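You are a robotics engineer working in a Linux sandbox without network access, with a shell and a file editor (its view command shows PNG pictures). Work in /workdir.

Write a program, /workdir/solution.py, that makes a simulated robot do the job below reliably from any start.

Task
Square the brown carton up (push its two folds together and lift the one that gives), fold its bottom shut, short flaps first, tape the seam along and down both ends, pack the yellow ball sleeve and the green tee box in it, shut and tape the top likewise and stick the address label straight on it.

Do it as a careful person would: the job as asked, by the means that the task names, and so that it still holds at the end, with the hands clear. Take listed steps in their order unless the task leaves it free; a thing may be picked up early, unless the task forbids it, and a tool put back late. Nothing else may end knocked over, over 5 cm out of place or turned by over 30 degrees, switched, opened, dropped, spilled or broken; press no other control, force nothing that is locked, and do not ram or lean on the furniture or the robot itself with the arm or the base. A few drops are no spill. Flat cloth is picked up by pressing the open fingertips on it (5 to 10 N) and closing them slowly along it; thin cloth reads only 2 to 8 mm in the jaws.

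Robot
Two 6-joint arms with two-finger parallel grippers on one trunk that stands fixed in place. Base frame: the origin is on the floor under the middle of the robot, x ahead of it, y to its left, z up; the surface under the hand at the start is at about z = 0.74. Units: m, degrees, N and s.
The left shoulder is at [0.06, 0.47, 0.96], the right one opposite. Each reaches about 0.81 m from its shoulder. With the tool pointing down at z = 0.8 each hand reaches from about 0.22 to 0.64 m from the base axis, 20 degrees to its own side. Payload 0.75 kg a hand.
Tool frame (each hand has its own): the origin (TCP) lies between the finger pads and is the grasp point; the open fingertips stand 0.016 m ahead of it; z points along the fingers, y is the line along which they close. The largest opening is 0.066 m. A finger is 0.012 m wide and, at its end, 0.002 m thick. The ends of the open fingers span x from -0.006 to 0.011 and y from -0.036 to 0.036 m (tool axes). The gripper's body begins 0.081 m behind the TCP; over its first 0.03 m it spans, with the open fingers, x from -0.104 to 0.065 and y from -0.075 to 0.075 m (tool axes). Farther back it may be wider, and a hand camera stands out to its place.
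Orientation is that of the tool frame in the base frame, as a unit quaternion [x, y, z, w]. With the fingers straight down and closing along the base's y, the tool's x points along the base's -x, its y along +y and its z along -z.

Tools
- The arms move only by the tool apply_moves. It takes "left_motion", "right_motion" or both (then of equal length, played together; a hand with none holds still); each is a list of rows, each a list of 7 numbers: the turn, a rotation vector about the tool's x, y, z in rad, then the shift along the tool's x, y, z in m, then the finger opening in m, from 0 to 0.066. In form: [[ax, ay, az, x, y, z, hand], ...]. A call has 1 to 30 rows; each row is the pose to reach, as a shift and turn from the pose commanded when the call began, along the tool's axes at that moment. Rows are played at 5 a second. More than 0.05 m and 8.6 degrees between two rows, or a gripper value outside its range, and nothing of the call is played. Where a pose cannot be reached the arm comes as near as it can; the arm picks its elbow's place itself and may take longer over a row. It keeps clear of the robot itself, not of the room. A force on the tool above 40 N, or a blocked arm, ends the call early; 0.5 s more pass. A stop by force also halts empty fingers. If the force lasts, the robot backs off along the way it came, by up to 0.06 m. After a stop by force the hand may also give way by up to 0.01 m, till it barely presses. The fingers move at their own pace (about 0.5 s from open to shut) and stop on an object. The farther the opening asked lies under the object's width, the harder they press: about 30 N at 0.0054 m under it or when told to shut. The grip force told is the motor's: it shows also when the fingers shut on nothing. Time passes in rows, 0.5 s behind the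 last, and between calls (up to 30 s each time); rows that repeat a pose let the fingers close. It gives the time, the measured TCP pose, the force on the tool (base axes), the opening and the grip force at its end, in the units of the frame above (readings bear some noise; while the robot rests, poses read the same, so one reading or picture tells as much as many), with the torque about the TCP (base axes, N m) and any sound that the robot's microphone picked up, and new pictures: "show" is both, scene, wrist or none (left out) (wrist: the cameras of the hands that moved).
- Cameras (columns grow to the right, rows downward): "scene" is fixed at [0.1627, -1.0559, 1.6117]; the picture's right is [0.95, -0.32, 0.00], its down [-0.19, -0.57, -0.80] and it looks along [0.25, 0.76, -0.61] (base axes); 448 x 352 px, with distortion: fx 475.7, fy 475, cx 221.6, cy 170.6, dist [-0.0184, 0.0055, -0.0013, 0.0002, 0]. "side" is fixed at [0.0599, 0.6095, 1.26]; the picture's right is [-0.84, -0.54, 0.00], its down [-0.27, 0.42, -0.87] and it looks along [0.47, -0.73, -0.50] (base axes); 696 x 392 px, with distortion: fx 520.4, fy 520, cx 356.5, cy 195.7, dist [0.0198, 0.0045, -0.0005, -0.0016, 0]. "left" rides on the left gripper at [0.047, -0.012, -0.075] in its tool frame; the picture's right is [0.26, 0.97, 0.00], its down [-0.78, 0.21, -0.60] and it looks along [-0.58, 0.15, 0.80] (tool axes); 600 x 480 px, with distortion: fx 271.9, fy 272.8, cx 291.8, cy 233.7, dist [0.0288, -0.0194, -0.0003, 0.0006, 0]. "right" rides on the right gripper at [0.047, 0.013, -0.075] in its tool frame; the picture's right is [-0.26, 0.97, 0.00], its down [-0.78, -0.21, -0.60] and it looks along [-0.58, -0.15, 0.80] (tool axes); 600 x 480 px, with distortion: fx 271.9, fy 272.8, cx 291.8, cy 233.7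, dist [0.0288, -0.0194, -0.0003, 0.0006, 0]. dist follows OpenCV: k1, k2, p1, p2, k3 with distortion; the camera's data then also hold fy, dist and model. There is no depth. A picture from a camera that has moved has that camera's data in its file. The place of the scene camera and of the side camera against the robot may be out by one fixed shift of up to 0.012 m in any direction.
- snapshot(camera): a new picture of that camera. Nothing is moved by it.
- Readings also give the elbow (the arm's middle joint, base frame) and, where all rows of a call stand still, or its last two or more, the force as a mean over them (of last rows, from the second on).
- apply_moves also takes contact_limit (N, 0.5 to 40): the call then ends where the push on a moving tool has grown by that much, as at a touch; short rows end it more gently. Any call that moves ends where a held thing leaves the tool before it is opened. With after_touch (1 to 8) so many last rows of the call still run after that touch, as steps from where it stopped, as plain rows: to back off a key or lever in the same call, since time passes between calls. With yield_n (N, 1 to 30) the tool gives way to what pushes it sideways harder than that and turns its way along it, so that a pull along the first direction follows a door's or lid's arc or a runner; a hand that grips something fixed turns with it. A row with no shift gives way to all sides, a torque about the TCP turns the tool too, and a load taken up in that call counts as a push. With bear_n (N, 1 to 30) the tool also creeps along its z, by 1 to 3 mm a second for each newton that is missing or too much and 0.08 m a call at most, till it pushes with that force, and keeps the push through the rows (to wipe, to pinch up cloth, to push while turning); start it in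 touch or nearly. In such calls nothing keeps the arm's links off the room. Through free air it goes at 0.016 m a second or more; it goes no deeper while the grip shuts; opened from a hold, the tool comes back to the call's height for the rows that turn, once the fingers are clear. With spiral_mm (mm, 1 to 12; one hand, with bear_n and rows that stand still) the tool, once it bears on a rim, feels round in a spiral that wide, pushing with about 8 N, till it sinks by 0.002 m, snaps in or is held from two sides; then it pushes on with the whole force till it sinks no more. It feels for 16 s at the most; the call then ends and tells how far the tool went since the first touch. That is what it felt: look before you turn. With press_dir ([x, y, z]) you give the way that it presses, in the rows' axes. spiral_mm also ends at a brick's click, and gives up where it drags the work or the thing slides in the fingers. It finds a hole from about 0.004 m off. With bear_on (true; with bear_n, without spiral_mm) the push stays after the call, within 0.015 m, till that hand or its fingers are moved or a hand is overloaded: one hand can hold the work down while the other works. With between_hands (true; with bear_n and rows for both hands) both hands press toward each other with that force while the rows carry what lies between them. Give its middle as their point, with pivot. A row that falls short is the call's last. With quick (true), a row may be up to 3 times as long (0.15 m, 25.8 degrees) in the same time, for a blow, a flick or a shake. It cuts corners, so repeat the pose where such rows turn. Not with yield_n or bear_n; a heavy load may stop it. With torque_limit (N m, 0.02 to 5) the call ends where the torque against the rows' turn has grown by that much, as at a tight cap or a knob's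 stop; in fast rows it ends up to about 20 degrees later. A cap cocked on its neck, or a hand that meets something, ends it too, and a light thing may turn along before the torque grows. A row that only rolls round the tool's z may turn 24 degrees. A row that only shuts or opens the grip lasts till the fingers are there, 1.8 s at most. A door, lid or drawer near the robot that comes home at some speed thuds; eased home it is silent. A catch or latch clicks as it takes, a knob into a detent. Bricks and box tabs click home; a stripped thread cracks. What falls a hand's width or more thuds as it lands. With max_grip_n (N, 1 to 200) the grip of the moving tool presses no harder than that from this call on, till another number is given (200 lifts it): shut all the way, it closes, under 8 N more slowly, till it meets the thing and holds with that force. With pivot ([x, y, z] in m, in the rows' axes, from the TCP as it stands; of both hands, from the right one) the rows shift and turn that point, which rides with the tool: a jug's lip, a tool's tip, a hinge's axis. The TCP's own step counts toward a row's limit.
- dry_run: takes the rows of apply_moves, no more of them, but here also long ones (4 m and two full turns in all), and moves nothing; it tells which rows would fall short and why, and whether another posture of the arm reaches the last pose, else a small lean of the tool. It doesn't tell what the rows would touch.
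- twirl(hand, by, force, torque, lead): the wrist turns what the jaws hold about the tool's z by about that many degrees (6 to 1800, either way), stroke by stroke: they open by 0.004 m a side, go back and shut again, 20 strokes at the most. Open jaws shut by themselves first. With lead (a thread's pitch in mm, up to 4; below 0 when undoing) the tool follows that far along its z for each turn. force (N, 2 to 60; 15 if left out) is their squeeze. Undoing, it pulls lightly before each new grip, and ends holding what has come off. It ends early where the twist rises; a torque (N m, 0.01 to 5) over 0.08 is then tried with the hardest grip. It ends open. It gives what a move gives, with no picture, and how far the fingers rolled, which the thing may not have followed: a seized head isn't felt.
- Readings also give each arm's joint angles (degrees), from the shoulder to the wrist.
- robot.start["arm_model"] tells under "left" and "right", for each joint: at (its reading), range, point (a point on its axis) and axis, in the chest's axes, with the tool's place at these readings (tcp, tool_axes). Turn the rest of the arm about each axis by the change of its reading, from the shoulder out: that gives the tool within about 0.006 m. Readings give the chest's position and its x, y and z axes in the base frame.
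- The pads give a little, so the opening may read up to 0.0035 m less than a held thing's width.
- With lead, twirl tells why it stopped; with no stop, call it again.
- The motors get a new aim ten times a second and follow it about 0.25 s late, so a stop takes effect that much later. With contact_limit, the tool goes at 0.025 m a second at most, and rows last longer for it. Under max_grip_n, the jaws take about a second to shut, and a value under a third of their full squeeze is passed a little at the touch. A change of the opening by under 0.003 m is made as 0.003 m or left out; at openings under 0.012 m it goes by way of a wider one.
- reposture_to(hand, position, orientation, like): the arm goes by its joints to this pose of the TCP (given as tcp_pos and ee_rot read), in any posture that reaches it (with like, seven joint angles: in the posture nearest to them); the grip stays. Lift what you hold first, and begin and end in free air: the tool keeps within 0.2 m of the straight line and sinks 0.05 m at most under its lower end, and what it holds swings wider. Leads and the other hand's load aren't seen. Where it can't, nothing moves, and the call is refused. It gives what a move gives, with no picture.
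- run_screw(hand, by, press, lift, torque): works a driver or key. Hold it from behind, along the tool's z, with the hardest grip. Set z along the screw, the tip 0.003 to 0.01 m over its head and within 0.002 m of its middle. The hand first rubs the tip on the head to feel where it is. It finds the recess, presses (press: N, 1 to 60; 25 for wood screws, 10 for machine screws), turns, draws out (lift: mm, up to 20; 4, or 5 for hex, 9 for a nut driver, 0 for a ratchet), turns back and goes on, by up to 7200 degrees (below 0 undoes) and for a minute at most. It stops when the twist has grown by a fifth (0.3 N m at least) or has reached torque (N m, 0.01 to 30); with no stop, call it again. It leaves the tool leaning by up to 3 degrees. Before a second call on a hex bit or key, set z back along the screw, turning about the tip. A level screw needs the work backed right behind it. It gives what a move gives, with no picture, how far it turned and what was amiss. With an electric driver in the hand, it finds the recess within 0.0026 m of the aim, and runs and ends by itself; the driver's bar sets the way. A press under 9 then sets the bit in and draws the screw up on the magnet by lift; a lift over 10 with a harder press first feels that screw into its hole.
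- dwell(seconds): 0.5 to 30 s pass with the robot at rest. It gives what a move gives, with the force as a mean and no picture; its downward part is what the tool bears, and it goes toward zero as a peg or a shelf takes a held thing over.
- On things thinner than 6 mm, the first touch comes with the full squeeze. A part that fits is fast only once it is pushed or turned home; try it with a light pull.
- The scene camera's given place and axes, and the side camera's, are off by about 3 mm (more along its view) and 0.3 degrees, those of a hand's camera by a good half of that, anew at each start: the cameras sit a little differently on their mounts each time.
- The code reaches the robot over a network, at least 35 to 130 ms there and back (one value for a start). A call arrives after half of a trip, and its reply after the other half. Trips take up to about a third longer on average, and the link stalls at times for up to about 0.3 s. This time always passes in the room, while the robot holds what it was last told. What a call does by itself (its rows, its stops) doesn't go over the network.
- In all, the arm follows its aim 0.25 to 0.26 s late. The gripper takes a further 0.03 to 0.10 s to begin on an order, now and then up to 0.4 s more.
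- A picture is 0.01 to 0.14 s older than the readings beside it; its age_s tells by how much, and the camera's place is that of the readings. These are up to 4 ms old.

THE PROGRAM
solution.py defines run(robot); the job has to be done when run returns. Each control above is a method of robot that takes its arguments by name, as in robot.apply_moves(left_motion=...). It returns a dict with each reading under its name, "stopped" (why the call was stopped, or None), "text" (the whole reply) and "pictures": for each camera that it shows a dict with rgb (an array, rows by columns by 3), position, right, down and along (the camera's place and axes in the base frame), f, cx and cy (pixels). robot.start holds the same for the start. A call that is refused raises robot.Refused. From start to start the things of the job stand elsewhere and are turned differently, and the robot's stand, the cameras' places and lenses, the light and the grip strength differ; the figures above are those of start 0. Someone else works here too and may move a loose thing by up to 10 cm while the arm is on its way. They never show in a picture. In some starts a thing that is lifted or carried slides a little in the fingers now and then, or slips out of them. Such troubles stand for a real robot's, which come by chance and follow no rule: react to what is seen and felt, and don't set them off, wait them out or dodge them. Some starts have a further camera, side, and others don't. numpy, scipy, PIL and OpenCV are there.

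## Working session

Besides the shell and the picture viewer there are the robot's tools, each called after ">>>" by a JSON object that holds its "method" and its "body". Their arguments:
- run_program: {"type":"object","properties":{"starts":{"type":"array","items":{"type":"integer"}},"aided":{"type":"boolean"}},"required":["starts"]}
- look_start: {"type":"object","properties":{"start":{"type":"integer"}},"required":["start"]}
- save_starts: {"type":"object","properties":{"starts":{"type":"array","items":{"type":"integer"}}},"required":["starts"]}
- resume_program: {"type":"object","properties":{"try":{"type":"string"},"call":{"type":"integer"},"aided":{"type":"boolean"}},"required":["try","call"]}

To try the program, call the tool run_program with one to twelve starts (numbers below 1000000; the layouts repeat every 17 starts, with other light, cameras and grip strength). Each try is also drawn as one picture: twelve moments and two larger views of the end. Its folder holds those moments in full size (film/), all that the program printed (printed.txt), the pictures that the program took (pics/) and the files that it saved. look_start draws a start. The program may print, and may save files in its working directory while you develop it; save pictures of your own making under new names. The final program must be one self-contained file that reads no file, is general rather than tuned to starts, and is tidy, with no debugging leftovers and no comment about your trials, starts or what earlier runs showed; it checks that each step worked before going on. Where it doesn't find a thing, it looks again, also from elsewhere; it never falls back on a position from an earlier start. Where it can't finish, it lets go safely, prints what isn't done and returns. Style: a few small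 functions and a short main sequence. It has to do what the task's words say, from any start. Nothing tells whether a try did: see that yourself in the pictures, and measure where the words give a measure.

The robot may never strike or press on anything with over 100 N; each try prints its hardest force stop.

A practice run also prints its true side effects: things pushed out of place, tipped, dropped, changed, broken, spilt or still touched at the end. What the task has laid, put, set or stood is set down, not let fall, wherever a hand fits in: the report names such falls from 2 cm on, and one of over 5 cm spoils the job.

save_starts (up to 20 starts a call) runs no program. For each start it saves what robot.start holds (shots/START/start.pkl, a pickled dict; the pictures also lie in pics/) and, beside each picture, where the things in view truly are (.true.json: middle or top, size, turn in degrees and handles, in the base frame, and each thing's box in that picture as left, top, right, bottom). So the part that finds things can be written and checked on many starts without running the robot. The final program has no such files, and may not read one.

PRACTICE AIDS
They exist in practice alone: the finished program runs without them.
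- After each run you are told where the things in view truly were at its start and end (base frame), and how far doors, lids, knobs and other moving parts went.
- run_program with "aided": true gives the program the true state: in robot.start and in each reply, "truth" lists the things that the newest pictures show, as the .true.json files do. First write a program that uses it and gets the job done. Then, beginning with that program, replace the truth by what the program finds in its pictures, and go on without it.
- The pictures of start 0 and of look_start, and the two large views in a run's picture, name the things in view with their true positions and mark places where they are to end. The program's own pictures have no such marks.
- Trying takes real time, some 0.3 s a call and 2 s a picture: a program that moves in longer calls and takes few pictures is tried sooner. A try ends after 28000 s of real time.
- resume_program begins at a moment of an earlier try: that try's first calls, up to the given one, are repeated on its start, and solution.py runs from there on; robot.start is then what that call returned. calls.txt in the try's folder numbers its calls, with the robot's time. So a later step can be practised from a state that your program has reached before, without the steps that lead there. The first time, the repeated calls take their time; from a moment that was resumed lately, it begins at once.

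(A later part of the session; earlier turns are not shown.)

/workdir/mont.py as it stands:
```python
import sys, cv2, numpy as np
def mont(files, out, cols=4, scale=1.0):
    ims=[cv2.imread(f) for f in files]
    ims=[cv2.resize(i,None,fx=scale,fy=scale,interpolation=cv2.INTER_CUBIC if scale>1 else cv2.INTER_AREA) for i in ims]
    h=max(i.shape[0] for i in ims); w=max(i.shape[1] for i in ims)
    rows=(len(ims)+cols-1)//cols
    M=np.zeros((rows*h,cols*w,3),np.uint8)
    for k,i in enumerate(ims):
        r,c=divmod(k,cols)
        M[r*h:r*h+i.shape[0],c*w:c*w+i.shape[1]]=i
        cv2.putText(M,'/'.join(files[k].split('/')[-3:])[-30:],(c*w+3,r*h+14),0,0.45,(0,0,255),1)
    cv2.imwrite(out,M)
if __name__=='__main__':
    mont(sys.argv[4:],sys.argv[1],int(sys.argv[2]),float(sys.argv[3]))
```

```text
truly, parts that move: brown carton back bottom flap turns from 90 (shut) to 0 (open) degrees: 0 at the start, -2.2 to 90.3 on the way, 90 at the end; brown carton front bottom flap turns from 90 (shut) to 0 (open) degrees: 0 at the start, -0.9 to 90.3 on the way, 89.9 at the end; brown carton left bottom flap turns from 90 (shut) to 0 (open) degrees: 0 at the start, -5.4 to 101.2 on the way, 89.7 at the end; brown carton right bottom flap turns from 90 (shut) to 0 (open) degrees: -0 at the start, -0.3 to 172 on the way, 89.7 at the end; brown carton back wall turns from 90 (shut) to 0 (open) degrees: 178 at the start, 45.4 to 178 on the way, 90.1 at the end; brown carton left wall turns from 90 (shut) to 0 (open) degrees: 2 at the start, 2 to 134.6 on the way, 89.9 at the end; brown carton right wall turns from 90 (shut) to 0 (open) degrees: 2 at the start, 2 to 134.6 on the way, 89.9 at the end; brown carton back top flap turns from 90 (shut) to 0 (open) degrees: 0 at the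 start, -1.8 to 90.3 on the way, 90.3 at the end
Beginning a step anew, as a move ended early (stopped in row 11 (right hand): the held thing left the tool; the commanded pose is now the measured one).
Beginning a step anew, as a move ended early (stopped in row 7 (right hand): the held thing left the tool; the commanded pose is now the measured one).
Beginning a step anew, as a move ended early (stopped in row 7 (right hand): the held thing left the tool; the commanded pose is now the measured one).

start 203: the program ran to its end; ended at 1782 s after 1447 calls; force stops 0; side effects: none; picture: runs/148_start203/film.png
truly, at the start (base frame, m): brown carton middle [0.383, -0.335, 0.742], turned -61.0 degrees; yellow ball sleeve middle [0.389, 0.079, 0.763], turned -120.0 degrees; brown carton inside top [0.344, -0.357, 0.818], turned -61.0 degrees; green tee box middle [0.513, -0.139, 0.755], turned 81.0 degrees; address label middle [0.604, -0.1, 0.815], turned -81.0 degrees; brown carton back wall middle [0.456, -0.466, 0.751], turned to 178.0 degrees (shut 90.0, open 0.0); brown carton left wall middle [0.369, -0.309, 0.748], turned to 2.0 degrees (shut 90.0, open 0.0); brown carton back bottom flap middle [0.378, -0.509, 0.751], turned to 0.0 degrees (shut 90.0, open 0.0); brown carton front bottom flap middle [0.305, -0.378, 0.742], turned to 0.0 degrees (shut 90.0, open 0.0); brown carton left bottom flap middle [0.294, -0.35, 0.748], turned to 0.0 degrees (shut 90.0, open 0.0); brown carton back top flap middle [0.533, -0.424, 0.751], turned to 0.0 degrees (shut 90.0, open 0.0); brown carton left top flap middle [0.443, -0.268, 0.748], turned to 0.0 degrees (shut 90.0, open 0.0); brown carton front top flap middle [0.461, -0.292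, 0.742], turned to 0.0 degrees (shut 90.0, open 0.0); brown carton right bottom flap middle [0.396, -0.534, 0.744], turned to -0.0 degrees (shut 90.0, open 0.0); red tape gun middle [0.474, -0.674, 0.769], turned -13.0 degrees; label feeder middle [0.639, -0.094, 0.777], turned -81.0 degrees
truly, at the end (base frame, m): brown carton middle [0.476, -0.035, 0.792], turned -85.0 degrees; address label middle [0.36, -0.042, 0.845], turned 5.0 degrees; brown carton left top flap middle [0.393, 0.026, 0.839], turned to 90.0 degrees (shut 90.0, open 0.0); brown carton right top flap middle [0.405, -0.111, 0.839], turned to 90.0 degrees (shut 90.0, open 0.0); brown carton back top flap middle [0.361, -0.046, 0.843], turned to 90.3 degrees (shut 90.0, open 0.0); brown carton left wall middle [0.39, 0.064, 0.792], turned to 90.0 degrees (shut 90.0, open 0.0); brown carton right wall middle [0.409, -0.149, 0.792], turned to 90.0 degrees (shut 90.0, open 0.0); brown carton front top flap middle [0.438, -0.039, 0.843], turned to 90.2 degrees (shut 90.0, open 0.0); brown carton back wall middle [0.323, -0.049, 0.792], turned to 90.0 degrees (shut 90.0, open 0.0); label feeder middle [0.639, -0.094, 0.777], turned -81.0 degrees
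truly, parts that move: brown carton back wall turns from 90 (shut) to 0 (open) degrees: 178 at the start, 46 to 178 on the way, 90 at the end; brown carton left wall turns from 90 (shut) to 0 (open) degrees: 2 at the start, 2 to 134 on the way, 90 at the end; brown carton back bottom flap turns from 90 (shut) to 0 (open) degrees: 0 at the start, -3.1 to 90.3 on the way, 90 at the end; brown carton front bottom flap turns from 90 (shut) to 0 (open) degrees: 0 at the start, -1.6 to 90.3 on the way, 90 at the end; brown carton left bottom flap turns from 90 (shut) to 0 (open) degrees: 0 at the start, -1.4 to 100.5 on the way, 89.7 at the end; brown carton back top flap turns from 90 (shut) to 0 (open) degrees: 0 at the start, -2.2 to 90.3 on the way, 90.3 at the end; brown carton left top flap turns from 90 (shut) to 0 (open) degrees: 0 at the start, 0 to 172 on the way, 90 at the end; brown carton front top flap turns from 90 (shut) to 0 (open) degrees: 0 at the start, -5.6 to 90.3 on the way, 90.2 at the end
Beginning a step anew, as a move ended early (stopped in row 5 (right hand): the held thing left the tool; the commanded pose is now the measured one).
Beginning a step anew, as a move ended early (stopped in row 16 (right hand): the held thing left the tool; the commanded pose is now the measured one).
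Beginning a step anew, as a move ended early (stopped in row 7 (right hand): the held thing left the tool; the commanded pose is now the measured one).
Beginning a step anew, as a move ended early (stopped in row 7 (right hand): the held thing left the tool; the commanded pose is now the measured one).

start 195: the program ran to its end; ended at 1554 s after 1172 calls; force stops 0; side effects: none; picture: runs/148_start195/film.png
truly, at the start (base frame, m): brown carton middle [0.4, -0.174, 0.742], turned -71.0 degrees; yellow ball sleeve middle [0.339, 0.072, 0.763], turned 125.0 degrees; brown carton inside top [0.358, -0.188, 0.818], turned -71.0 degrees; green tee box middle [0.491, 0.137, 0.755], turned -112.0 degrees; address label middle [0.624, 0.046, 0.815], turned -103.0 degrees; brown carton back bottom flap middle [0.365, -0.344, 0.751], turned to 0.0 degrees (shut 90.0, open 0.0); brown carton back wall middle [0.449, -0.315, 0.751], turned to 178.0 degrees (shut 90.0, open 0.0); brown carton right bottom flap middle [0.379, -0.371, 0.744], turned to -0.0 degrees (shut 90.0, open 0.0); brown carton right wall middle [0.459, -0.344, 0.744], turned to 2.0 degrees (shut 90.0, open 0.0); brown carton back top flap middle [0.533, -0.286, 0.751], turned to 0.0 degrees (shut 90.0, open 0.0); brown carton front bottom flap middle [0.316, -0.203, 0.742], turned to 0.0 degrees (shut 90.0, open 0.0); brown carton left bottom flap middle [0.31, -0.173, 0.748], turned to 0.0 degrees (shut 90.0, open 0.0); brown carton right top flap middle [0.539, -0.316, 0.744], turned to -0.0 degrees (shut 90.0, open 0.0); brown carton left wall middle [0.39, -0.145, 0.748], turned to 2.0 degrees (shut 90.0, open 0.0); brown carton front top flap middle [0.484,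 -0.144, 0.742], turned to 0.0 degrees (shut 90.0, open 0.0); brown carton left top flap middle [0.47, -0.117, 0.748], turned to 0.0 degrees (shut 90.0, open 0.0)
truly, at the end (base frame, m): brown carton middle [0.486, -0.036, 0.792], turned -88.0 degrees; address label middle [0.37, -0.043, 0.845], turned -176.0 degrees; brown carton left top flap middle [0.406, 0.029, 0.839], turned to 90.8 degrees (shut 90.0, open 0.0); brown carton right top flap middle [0.412, -0.108, 0.839], turned to 90.0 degrees (shut 90.0, open 0.0); brown carton back top flap middle [0.371, -0.041, 0.843], turned to 90.3 degrees (shut 90.0, open 0.0); brown carton left wall middle [0.405, 0.068, 0.792], turned to 90.0 degrees (shut 90.0, open 0.0); brown carton right wall middle [0.414, -0.146, 0.792], turned to 90.0 degrees (shut 90.0, open 0.0); brown carton front top flap middle [0.448, -0.038, 0.843], turned to 90.3 degrees (shut 90.0, open 0.0); brown carton back wall middle [0.333, -0.042, 0.792], turned to 90.0 degrees (shut 90.0, open 0.0); brown carton back bottom flap middle [0.371, -0.041, 0.742], turned to 90.0 degrees (shut 90.0, open 0.0); label feeder middle [0.659, 0.038, 0.777], turned -103.0 degrees
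truly, parts that move: brown carton back bottom flap turns from 90 (shut) to 0 (open) degrees: 0 at the start, -2.6 to 90.3 on the way, 90 at the end; brown carton back wall turns from 90 (shut) to 0 (open) degrees: 178 at the start, 46.4 to 178 on the way, 90 at the end; brown carton right bottom flap turns from 90 (shut) to 0 (open) degrees: -0 at the start, -0.1 to 172 on the way, 89.7 at the end; brown carton right wall turns from 90 (shut) to 0 (open) degrees: 2 at the start, 2 to 133.6 on the way, 90 at the end; brown carton back top flap turns from 90 (shut) to 0 (open) degrees: 0 at the start, -1.9 to 90.3 on the way, 90.3 at the end; brown carton front bottom flap turns from 90 (shut) to 0 (open) degrees: 0 at the start, -1.4 to 90.3 on the way, 90 at the end; brown carton left bottom flap turns from 90 (shut) to 0 (open) degrees: 0 at the start, -1.4 to 98.4 on the way, 89.7 at the end; brown carton right top flap turns from 90 (shut) to 0 (open) degrees: -0 at the start, -0 to 96.9 on the way, 90 at the end

start 277: the program ran to its end; ended at 1467 s after 1144 calls; force stops 0; side effects: none; picture: runs/148_start277/film.png
truly, at the start (base frame, m): brown carton middle [0.482, -0.173, 0.742], turned -90.0 degrees; yellow ball sleeve middle [0.285, 0.143, 0.763], turned -111.0 degrees; brown carton inside top [0.437, -0.173, 0.818], turned -90.0 degrees; green tee box middle [0.378, 0.068, 0.755], turned 93.0 degrees; address label middle [0.489, 0.018, 0.815], turned -87.0 degrees; brown carton back bottom flap middle [0.394, -0.323, 0.751], turned to 0.0 degrees (shut 90.0, open 0.0); brown carton front bottom flap middle [0.393, -0.174, 0.742], turned to 0.0 degrees (shut 90.0, open 0.0); brown carton back wall middle [0.483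, -0.323, 0.751], turned to 178.0 degrees (shut 90.0, open 0.0); brown carton left bottom flap middle [0.397, -0.143, 0.748], turned to 0.0 degrees (shut 90.0, open 0.0); brown carton right bottom flap middle [0.399, -0.354, 0.744], turned to -0.0 degrees (shut 90.0, open 0.0); brown carton left wall middle [0.482, -0.143, 0.748], turned to 2.0 degrees (shut 90.0, open 0.0); brown carton back top flap middle [0.572, -0.322, 0.751], turned to 0.0 degrees (shut 90.0, open 0.0); brown carton front top flap middle [0.571, -0.172, 0.742], turned to 0.0 degrees (shut 90.0, open 0.0); brown carton left top flap middle [0.567, -0.142, 0.748], turned to 0.0 degrees (shut 90.0, open 0.0); label feeder middle [0.524, 0.019, 0.777], turned -87.0 degrees; leaflet middle [0.736, -0.201, 0.873], turned -79.0 degrees
truly, at the end (base frame, m): brown carton middle [0.448, -0.141, 0.792], turned -91.0 degrees; address label middle [0.332, -0.142, 0.845], turned -180.0 degrees; brown carton right top flap middle [0.371, -0.209, 0.839], turned to 90.0 degrees (shut 90.0, open 0.0); brown carton left top flap middle [0.372, -0.071, 0.839], turned to 90.5 degrees (shut 90.0, open 0.0); brown carton back top flap middle [0.333, -0.14, 0.843], turned to 90.3 degrees (shut 90.0, open 0.0); brown carton right wall middle [0.37, -0.247, 0.792], turned to 89.7 degrees (shut 90.0, open 0.0); brown carton left wall middle [0.372, -0.033, 0.792], turned to 89.7 degrees (shut 90.0, open 0.0); brown carton front top flap middle [0.41, -0.14, 0.843], turned to 90.3 degrees (shut 90.0, open 0.0); brown carton back wall middle [0.295, -0.14, 0.792], turned to 90.3 degrees (shut 90.0, open 0.0); label feeder middle [0.524, 0.019, 0.777], turned -87.0 degrees
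truly, parts that move: brown carton back bottom flap turns from 90 (shut) to 0 (open) degrees: 0 at the start, -3.4 to 90.3 on the way, 90 at the end; brown carton front bottom flap turns from 90 (shut) to 0 (open) degrees: 0 at the start, 0 to 90.3 on the way, 90 at the end; brown carton back wall turns from 90 (shut) to 0 (open) degrees: 178 at the start, 46.2 to 178 on the way, 90.3 at the end; brown carton left bottom flap turns from 90 (shut) to 0 (open) degrees: 0 at the start, -5.7 to 98.5 on the way, 89.7 at the end; brown carton right bottom flap turns from 90 (shut) to 0 (open) degrees: -0 at the start, -0 to 172 on the way, 89.7 at the end; brown carton left wall turns from 90 (shut) to 0 (open) degrees: 2 at the start, 2 to 133.8 on the way, 89.7 at the end; brown carton back top flap turns from 90 (shut) to 0 (open) degrees: 0 at the start, -2.9 to 90.3 on the way, 90.3 at the end; brown carton front top flap turns from 90 (shut) to 0 (open) degrees: 0 at the start, -5.4 to 90.3 on the way, 90.3 at the end

start 181: the program ran to its end; ended at 1416 s after 1081 calls; force stops 0; side effects: none; picture: runs/148_start181/film.png
truly, at the start (base frame, m): brown carton middle [0.453, -0.085, 0.742], turned -107.0 degrees; yellow ball sleeve middle [0.318, 0.071, 0.763], turned 82.0 degrees; brown carton inside top [0.41, -0.072, 0.818], turned -107.0 degrees; green tee box middle [0.419, 0.137, 0.755], turned -20.0 degrees; address label middle [0.529, 0.152, 0.815], turned -100.0 degrees; brown carton back bottom flap middle [0.324, -0.202, 0.751], turned to 0.0 degrees (shut 90.0, open 0.0); brown carton front bottom flap middle [0.368, -0.059, 0.742], turned to 0.0 degrees (shut 90.0, open 0.0); brown carton left bottom flap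 middle [0.38, -0.031, 0.748], turned to 0.0 degrees (shut 90.0, open 0.0); brown carton back wall middle [0.409, -0.228, 0.751], turned to 178.0 degrees (shut 90.0, open 0.0); brown carton right bottom flap middle [0.319, -0.232, 0.744], turned to -0.0 degrees (shut 90.0, open 0.0); brown carton left wall middle [0.461, -0.056, 0.748], turned to 2.0 degrees (shut 90.0, open 0.0); brown carton right wall middle [0.4, -0.257, 0.744], turned to 2.0 degrees (shut 90.0, open 0.0); label feeder middle [0.564, 0.146, 0.777], turned -100.0 degrees; brown carton back top flap middle [0.493, -0.255, 0.751], turned to 0.0 degrees (shut 90.0, open 0.0); brown carton left top flap middle [0.543, -0.081, 0.748], turned to 0.0 degrees (shut 90.0, open 0.0); brown carton front top flap middle [0.537, -0.111, 0.742], turned to 0.0 degrees (shut 90.0, open 0.0)
truly, at the end (base frame, m): brown carton middle [0.462, -0.037, 0.792], turned -90.0 degrees; address label middle [0.345, -0.04, 0.845], turned -179.0 degrees; brown carton right top flap middle [0.385, -0.104, 0.839], turned to 90.0 degrees (shut 90.0, open 0.0); brown carton left top flap middle [0.386, 0.033, 0.837], turned to 93.8 degrees (shut 90.0, open 0.0); brown carton back top flap middle [0.347, -0.035, 0.843], turned to 90.3 degrees (shut 90.0, open 0.0); brown carton right wall middle [0.385, -0.143, 0.792], turned to 90.0 degrees (shut 90.0, open 0.0); brown carton left wall middle [0.386, 0.071, 0.792], turned to 90.0 degrees (shut 90.0, open 0.0); brown carton front top flap middle [0.424, -0.036, 0.843], turned to 90.3 degrees (shut 90.0, open 0.0); brown carton back wall middle [0.309, -0.035, 0.792], turned to 90.0 degrees (shut 90.0, open 0.0); brown carton back bottom flap middle [0.347, -0.035, 0.742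], turned to 90.0 degrees (shut 90.0, open 0.0); label feeder middle [0.564, 0.146, 0.777], turned -100.0 degrees; red tape gun middle [0.499, -0.495, 0.769], turned 20.0 degrees
truly, parts that move: brown carton back bottom flap turns from 90 (shut) to 0 (open) degrees: 0 at the start, -2.8 to 90.3 on the way, 90 at the end; brown carton front bottom flap turns from 90 (shut) to 0 (open) degrees: 0 at the start, -0.4 to 90.3 on the way, 89.9 at the end; brown carton left bottom flap turns from 90 (shut) to 0 (open) degrees: 0 at the start, -2.7 to 99.8 on the way, 89.7 at the end; brown carton back wall turns from 90 (shut) to 0 (open) degrees: 178 at the start, 47.3 to 178 on the way, 90 at the end; brown carton right bottom flap turns from 90 (shut) to 0 (open) degrees: -0 at the start, -0 to 172 on the way, 89.7 at the end; brown carton left wall turns from 90 (shut) to 0 (open) degrees: 2 at the start, 2 to 132.7 on the way, 90 at the end; brown carton right wall turns from 90 (shut) to 0 (open) degrees: 2 at the start, 2 to 132.7 on the way, 90 at the end; brown carton back top flap turns from 90 (shut) to 0 (open) degrees: 0 at the start, -3.6 to 90.3 on the way, 90.3 at the end

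start 183: the program ran to its end; ended at 1608 s after 1246 calls; force stops 0; side effects: none; picture: runs/148_start183/film.png
truly, at the start (base frame, m): brown carton middle [0.48, -0.225, 0.742], turned -90.0 degrees; yellow ball sleeve middle [0.494, 0.112, 0.763], turned -171.0 degrees; brown carton inside top [0.435, -0.225, 0.818], turned -90.0 degrees; green tee box middle [0.455, -0.009, 0.755], turned 73.0 degrees; address label middle [0.601, 0.03, 0.815], turned -90.0 degrees; brown carton back bottom flap middle [0.391, -0.375, 0.751], turned to 0.0 degrees (shut 90.0, open 0.0); brown carton right bottom flap middle [0.395, -0.405, 0.744], turned to -0.0 degrees (shut 90.0, open 0.0); brown carton back wall middle [0.48, -0.375, 0.751], turned to 178.0 degrees (shut 90.0, open 0.0); brown carton right wall middle [0.48, -0.405, 0.744], turned to 2.0 degrees (shut 90.0, open 0.0); brown carton front bottom flap middle [0.391, -0.225, 0.742], turned to 0.0 degrees (shut 90.0, open 0.0); brown carton left bottom flap middle [0.395, -0.195, 0.748], turned to 0.0 degrees (shut 90.0, open 0.0); brown carton left wall middle [0.48, -0.195, 0.748], turned to 2.0 degrees (shut 90.0, open 0.0); brown carton back top flap middle [0.569, -0.375, 0.751], turned to 0.0 degrees (shut 90.0, open 0.0); label feeder middle [0.636, 0.03, 0.777], turned -90.0 degrees; brown carton right top flap middle [0.565, -0.405, 0.744], turned to -0.0 degrees (shut 90.0, open 0.0); brown carton front top flap middle [0.569, -0.225, 0.742], turned to 0.0 degrees (shut 90.0, open 0.0)
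truly, at the end (base frame, m): brown carton middle [0.485, -0.033, 0.792], turned -86.0 degrees; address label middle [0.368, -0.045, 0.845], turned -175.0 degrees; brown carton right top flap middle [0.413, -0.106, 0.839], turned to 90.0 degrees (shut 90.0, open 0.0); brown carton left top flap middle [0.404, 0.031, 0.836], turned to 94.1 degrees (shut 90.0, open 0.0); brown carton back top flap middle [0.37, -0.041, 0.843], turned to 90.3 degrees (shut 90.0, open 0.0); brown carton right wall middle [0.415, -0.145, 0.792], turned to 89.7 degrees (shut 90.0, open 0.0); brown carton left wall middle [0.401, 0.069, 0.792], turned to 89.7 degrees (shut 90.0, open 0.0); brown carton front top flap middle [0.447, -0.035, 0.843], turned to 90.2 degrees (shut 90.0, open 0.0); brown carton back wall middle [0.332, -0.043, 0.792], turned to 90.3 degrees (shut 90.0, open 0.0); label feeder middle [0.636, 0.03, 0.777], turned -90.0 degrees
truly, parts that move: brown carton back bottom flap turns from 90 (shut) to 0 (open) degrees: 0 at the start, -2 to 90.3 on the way, 90 at the end; brown carton right bottom flap turns from 90 (shut) to 0 (open) degrees: -0 at the start, -0 to 172 on the way, 89.7 at the end; brown carton back wall turns from 90 (shut) to 0 (open) degrees: 178 at the start, 45.4 to 178 on the way, 90.3 at the end; brown carton right wall turns from 90 (shut) to 0 (open) degrees: 2 at the start, 2 to 134.6 on the way, 89.7 at the end; brown carton front bottom flap turns from 90 (shut) to 0 (open) degrees: 0 at the start, -0.8 to 90.3 on the way, 90 at the end; brown carton left bottom flap turns from 90 (shut) to 0 (open) degrees: 0 at the start, -4.9 to 100.8 on the way, 89.7 at the end; brown carton left wall turns from 90 (shut) to 0 (open) degrees: 2 at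 the start, 2 to 134.6 on the way, 89.7 at the end; brown carton back top flap turns from 90 (shut) to 0 (open) degrees: 0 at the start, -1.8 to 90.3 on the way, 90.3 at the end
Beginning a step anew, as a move ended early (stopped in row 7 (right hand): the held thing left the tool; the commanded pose is now the measured one).

start 190: the program ran to its end; ended at 1556 s after 1185 calls; force stops 0; side effects: none; picture: runs/148_start190/film.png
truly, at the start (base frame, m): brown carton middle [0.513, -0.203, 0.742], turned -71.0 degrees; yellow ball sleeve middle [0.392, 0.049, 0.763], turned 103.0 degrees; brown carton inside top [0.471, -0.217, 0.818], turned -71.0 degrees; green tee box middle [0.508, 0.063, 0.755], turned 39.0 degrees; address label middle [0.613, 0.077, 0.815], turned -98.0 degrees; brown carton left bottom flap middle [0.423, -0.202, 0.748], turned to 0.0 degrees (shut 90.0, open 0.0); brown carton front bottom flap middle [0.429, -0.232, 0.742], turned to 0.0 degrees (shut 90.0, open 0.0); brown carton left wall middle [0.503, -0.174, 0.748], turned to 2.0 degrees (shut 90.0, open 0.0); brown carton back bottom flap middle [0.478, -0.373, 0.751], turned to 0.0 degrees (shut 90.0, open 0.0); brown carton back wall middle [0.562, -0.344, 0.751], turned to 178.0 degrees (shut 90.0, open 0.0); brown carton right bottom flap middle [0.492, -0.401, 0.744], turned to -0.0 degrees (shut 90.0, open 0.0); brown carton left top flap middle [0.583, -0.146, 0.748], turned to 0.0 degrees (shut 90.0, open 0.0); brown carton right wall middle [0.572, -0.373, 0.744], turned to 2.0 degrees (shut 90.0, open 0.0); brown carton front top flap middle [0.597, -0.173, 0.742], turned to 0.0 degrees (shut 90.0, open 0.0); brown carton back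 top flap middle [0.646, -0.315, 0.751], turned to 0.0 degrees (shut 90.0, open 0.0); brown carton right top flap middle [0.652, -0.345, 0.744], turned to -0.0 degrees (shut 90.0, open 0.0)
truly, at the end (base frame, m): brown carton middle [0.486, -0.038, 0.792], turned -88.0 degrees; address label middle [0.368, -0.045, 0.845], turned -177.0 degrees; brown carton right top flap middle [0.411, -0.108, 0.839], turned to 90.0 degrees (shut 90.0, open 0.0); brown carton left top flap middle [0.407, 0.029, 0.837], turned to 93.6 degrees (shut 90.0, open 0.0); brown carton back top flap middle [0.37, -0.041, 0.843], turned to 90.3 degrees (shut 90.0, open 0.0); brown carton right wall middle [0.412, -0.147, 0.792], turned to 90.0 degrees (shut 90.0, open 0.0); brown carton left wall middle [0.406, 0.067, 0.792], turned to 90.0 degrees (shut 90.0, open 0.0); brown carton front top flap middle [0.448, -0.039, 0.843], turned to 90.3 degrees (shut 90.0, open 0.0); brown carton back wall middle [0.332, -0.042, 0.792], turned to 90.0 degrees (shut 90.0, open 0.0); brown carton back bottom flap middle [0.37, -0.041, 0.742], turned to 90.0 degrees (shut 90.0, open 0.0); brown carton front bottom flap middle [0.448, -0.039, 0.742], turned to 90.0 degrees (shut 90.0, open 0.0); label feeder middle [0.648, 0.072, 0.777], turned -98.0 degrees
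truly, parts that move: brown carton left bottom flap turns from 90 (shut) to 0 (open) degrees: 0 at the start, -1.4 to 101.2 on the way, 89.7 at the end; brown carton front bottom flap turns from 90 (shut) to 0 (open) degrees: 0 at the start, -0.8 to 90.3 on the way, 90 at the end; brown carton left wall turns from 90 (shut) to 0 (open) degrees: 2 at the start, 2 to 134 on the way, 90 at the end; brown carton back bottom flap turns from 90 (shut) to 0 (open) degrees: 0 at the start, -2.3 to 90.3 on the way, 90 at the end; brown carton back wall turns from 90 (shut) to 0 (open) degrees: 178 at the start, 46 to 178 on the way, 90 at the end; brown carton right bottom flap turns from 90 (shut) to 0 (open) degrees: -0 at the start, -0.4 to 172 on the way, 89.7 at the end; brown carton left top flap turns from 90 (shut) to 0 (open) degrees: 0 at the start, 0 to 172 on the way, 93.6 at the end; brown carton right wall turns from 90 (shut) to 0 (open) degrees: 2 at the start, 2 to 134 on the way, 90 at the end
```

```bash
cd /workdir; F=""; G=""; for s in 186 178 205 189 210 201 203 195 277 181 183 190; do r=148_start$s; F="$F $(ls runs/$r/pics/*_right.png runs/$r/pics/*_left.png | sort -t/ -k4 -n | tail -1)"; G="$G $(ls runs/$r/film/11_*.png)"; done; python3 mont.py v/m.png 4 0.85 $F; python3 mont.py v/m2.png 4 1.15 $G; cmp solution.py final_f.py && cmp solution.py runs/148_start190/solution.py && echo same; grep -nE "truth|open\(|pickle|imwrite|import " solution.py; grep -niE "#.*(start [0-9]|trial|run [0-9]|debug)" solution.py; grep -c "held thing left" runs/148_*/printed.txt
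```

```text
same
6:import copy
7:from contextlib import contextmanager, suppress
8:from functools import partial
9:from itertools import combinations, product
11:import cv2
12:import numpy as np
13:from scipy.spatial.transform import Rotation
runs/148_start178/printed.txt:4
runs/148_start181/printed.txt:0
runs/148_start183/printed.txt:1
runs/148_start186/printed.txt:3
runs/148_start189/printed.txt:1
runs/148_start190/printed.txt:0
runs/148_start195/printed.txt:0
runs/148_start201/printed.txt:3
runs/148_start203/printed.txt:4
runs/148_start205/printed.txt:0
runs/148_start210/printed.txt:0
runs/148_start277/printed.txt:0
```

View /workdir/v/m.png

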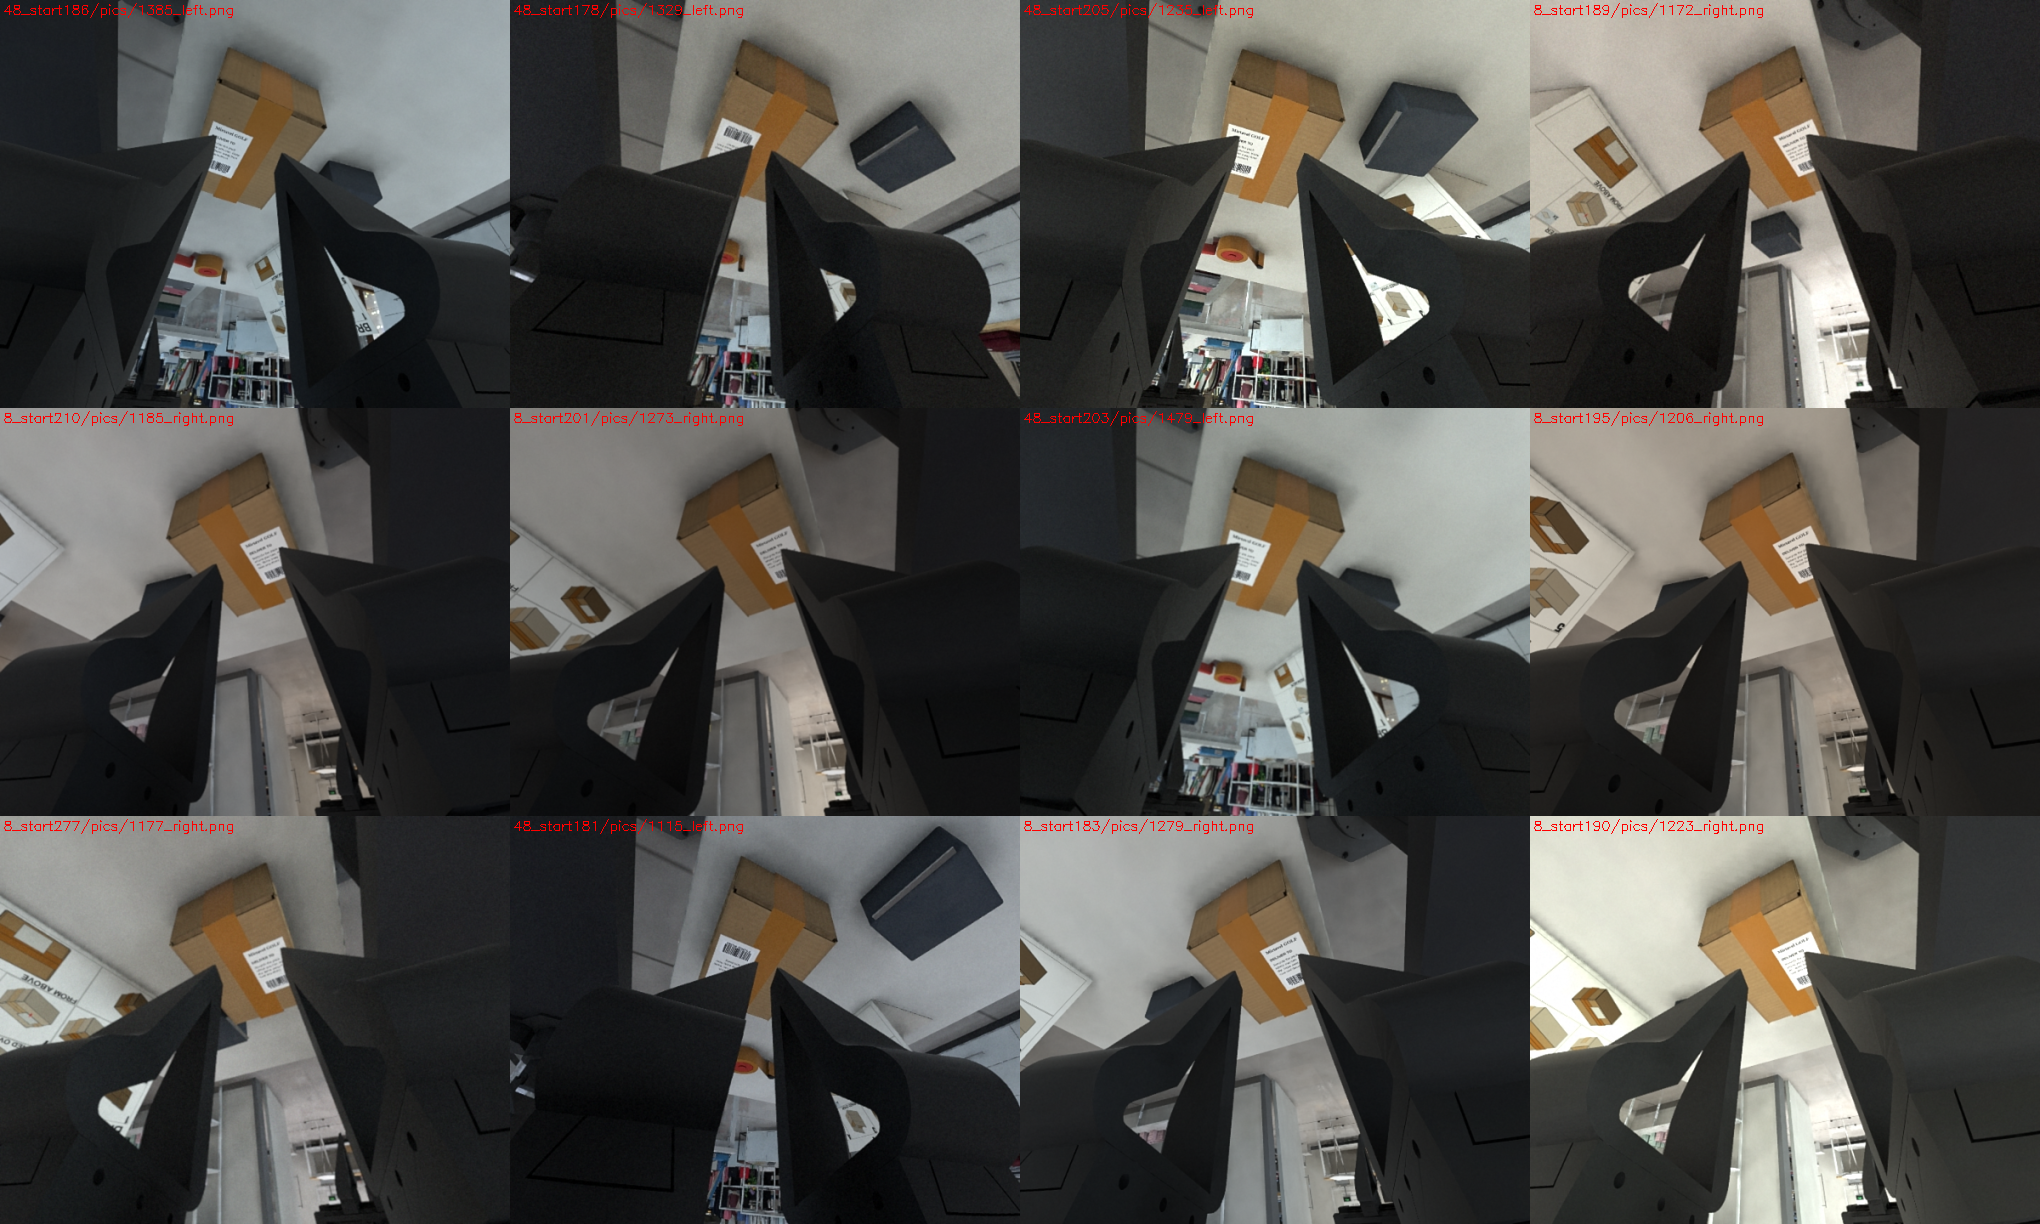

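View /workdir/v/m2.png

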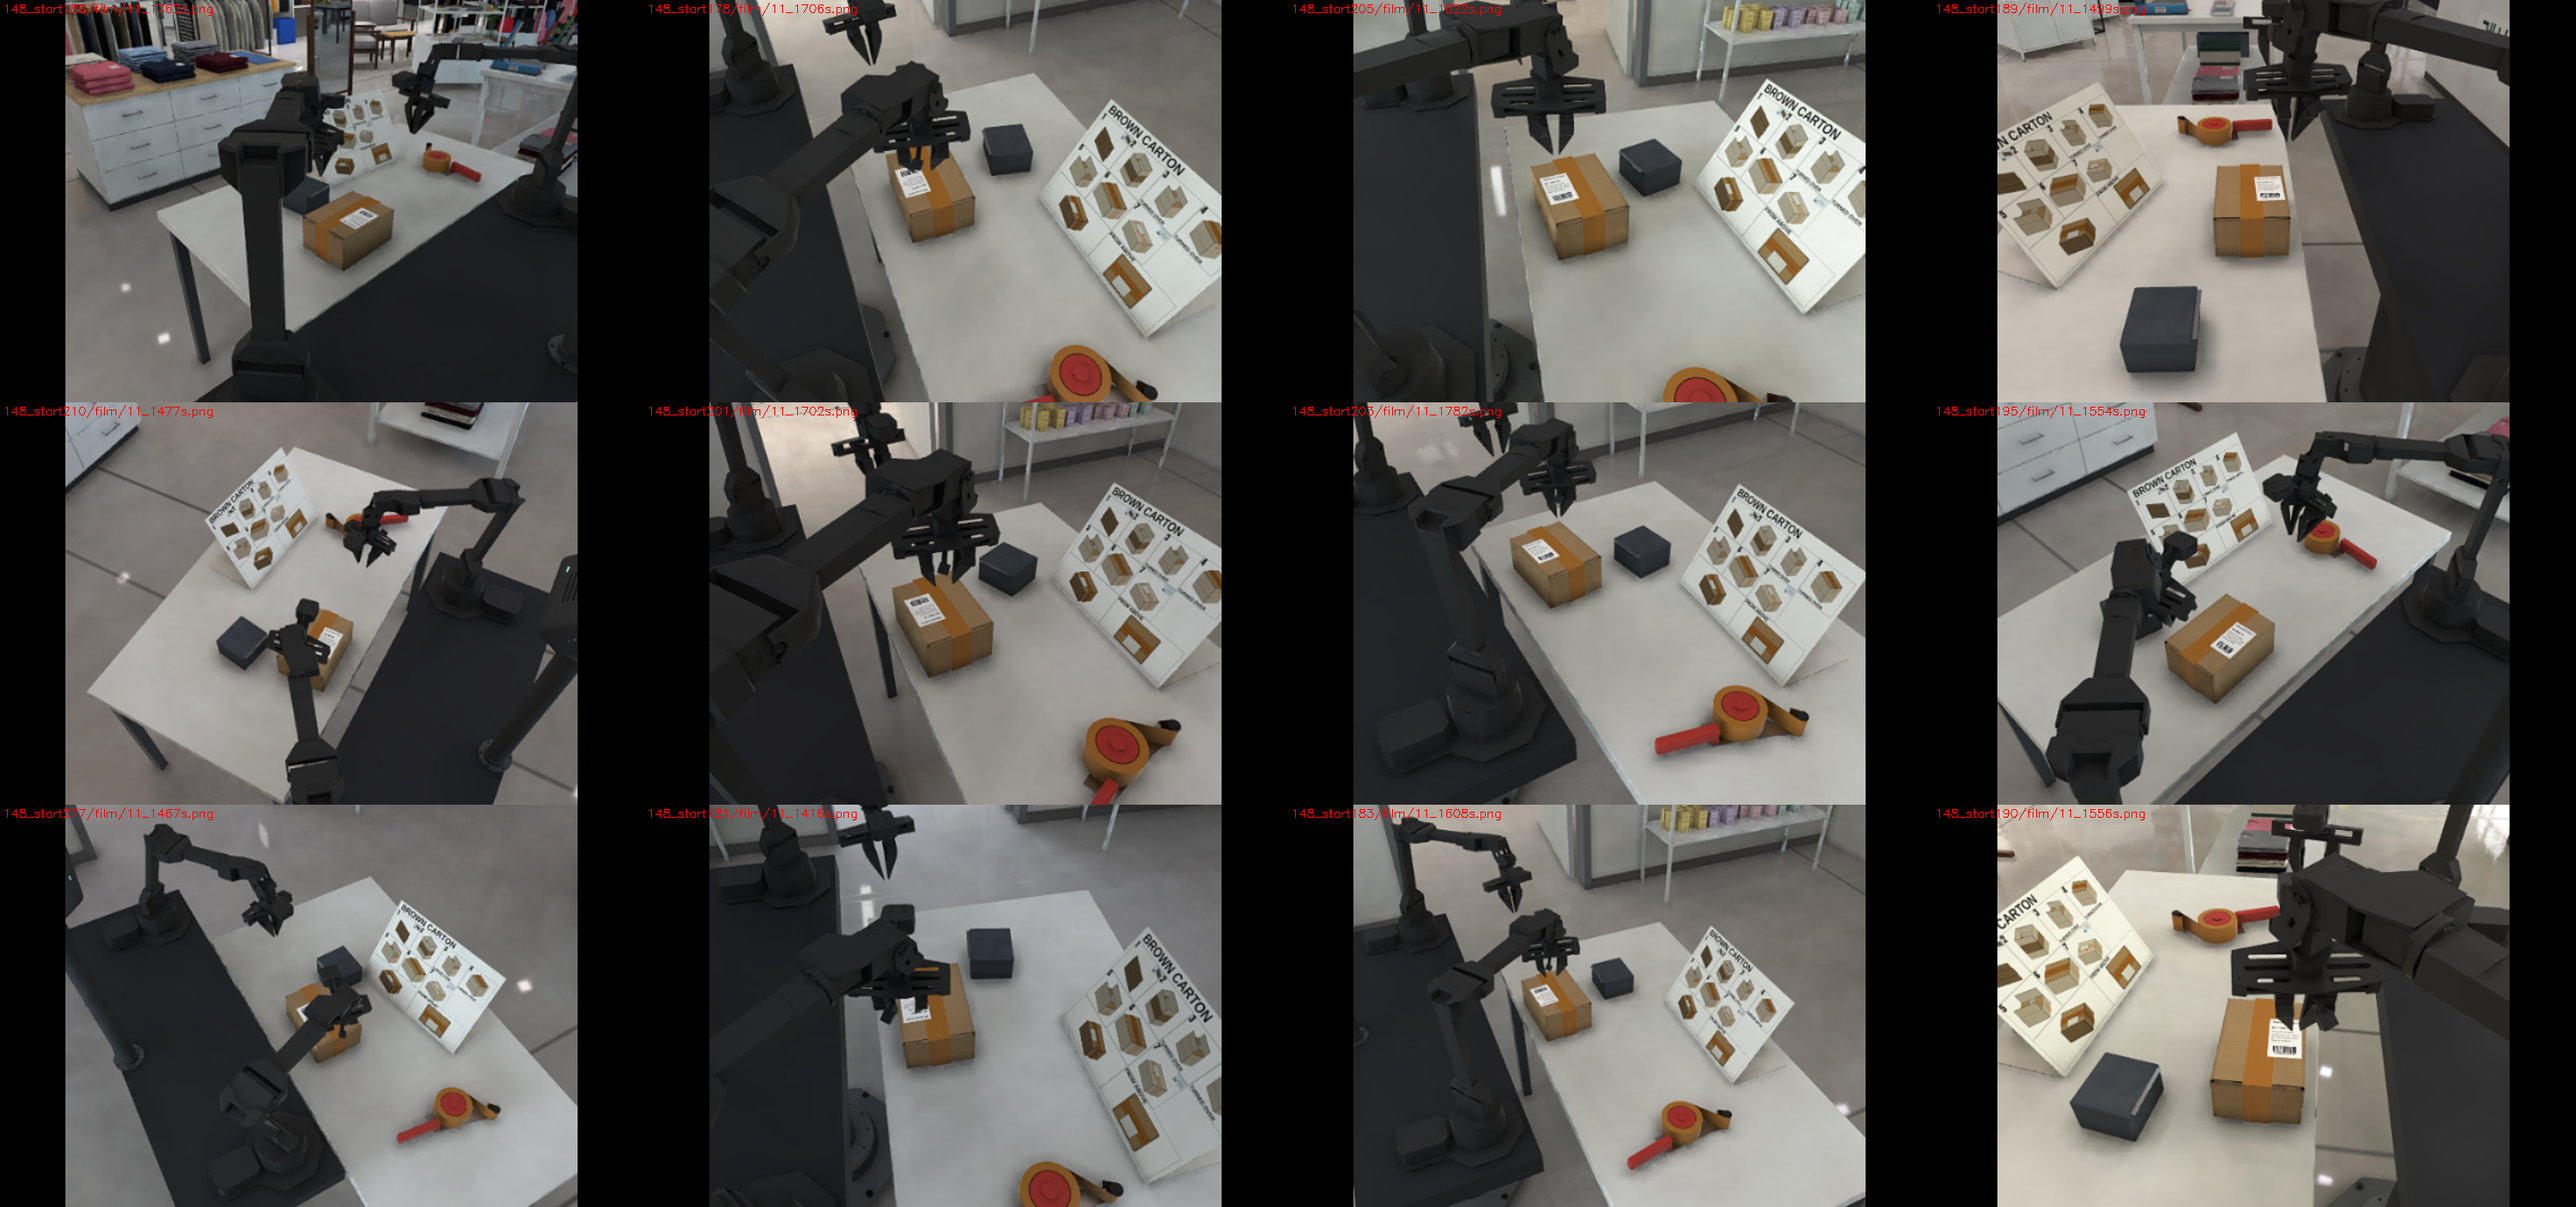

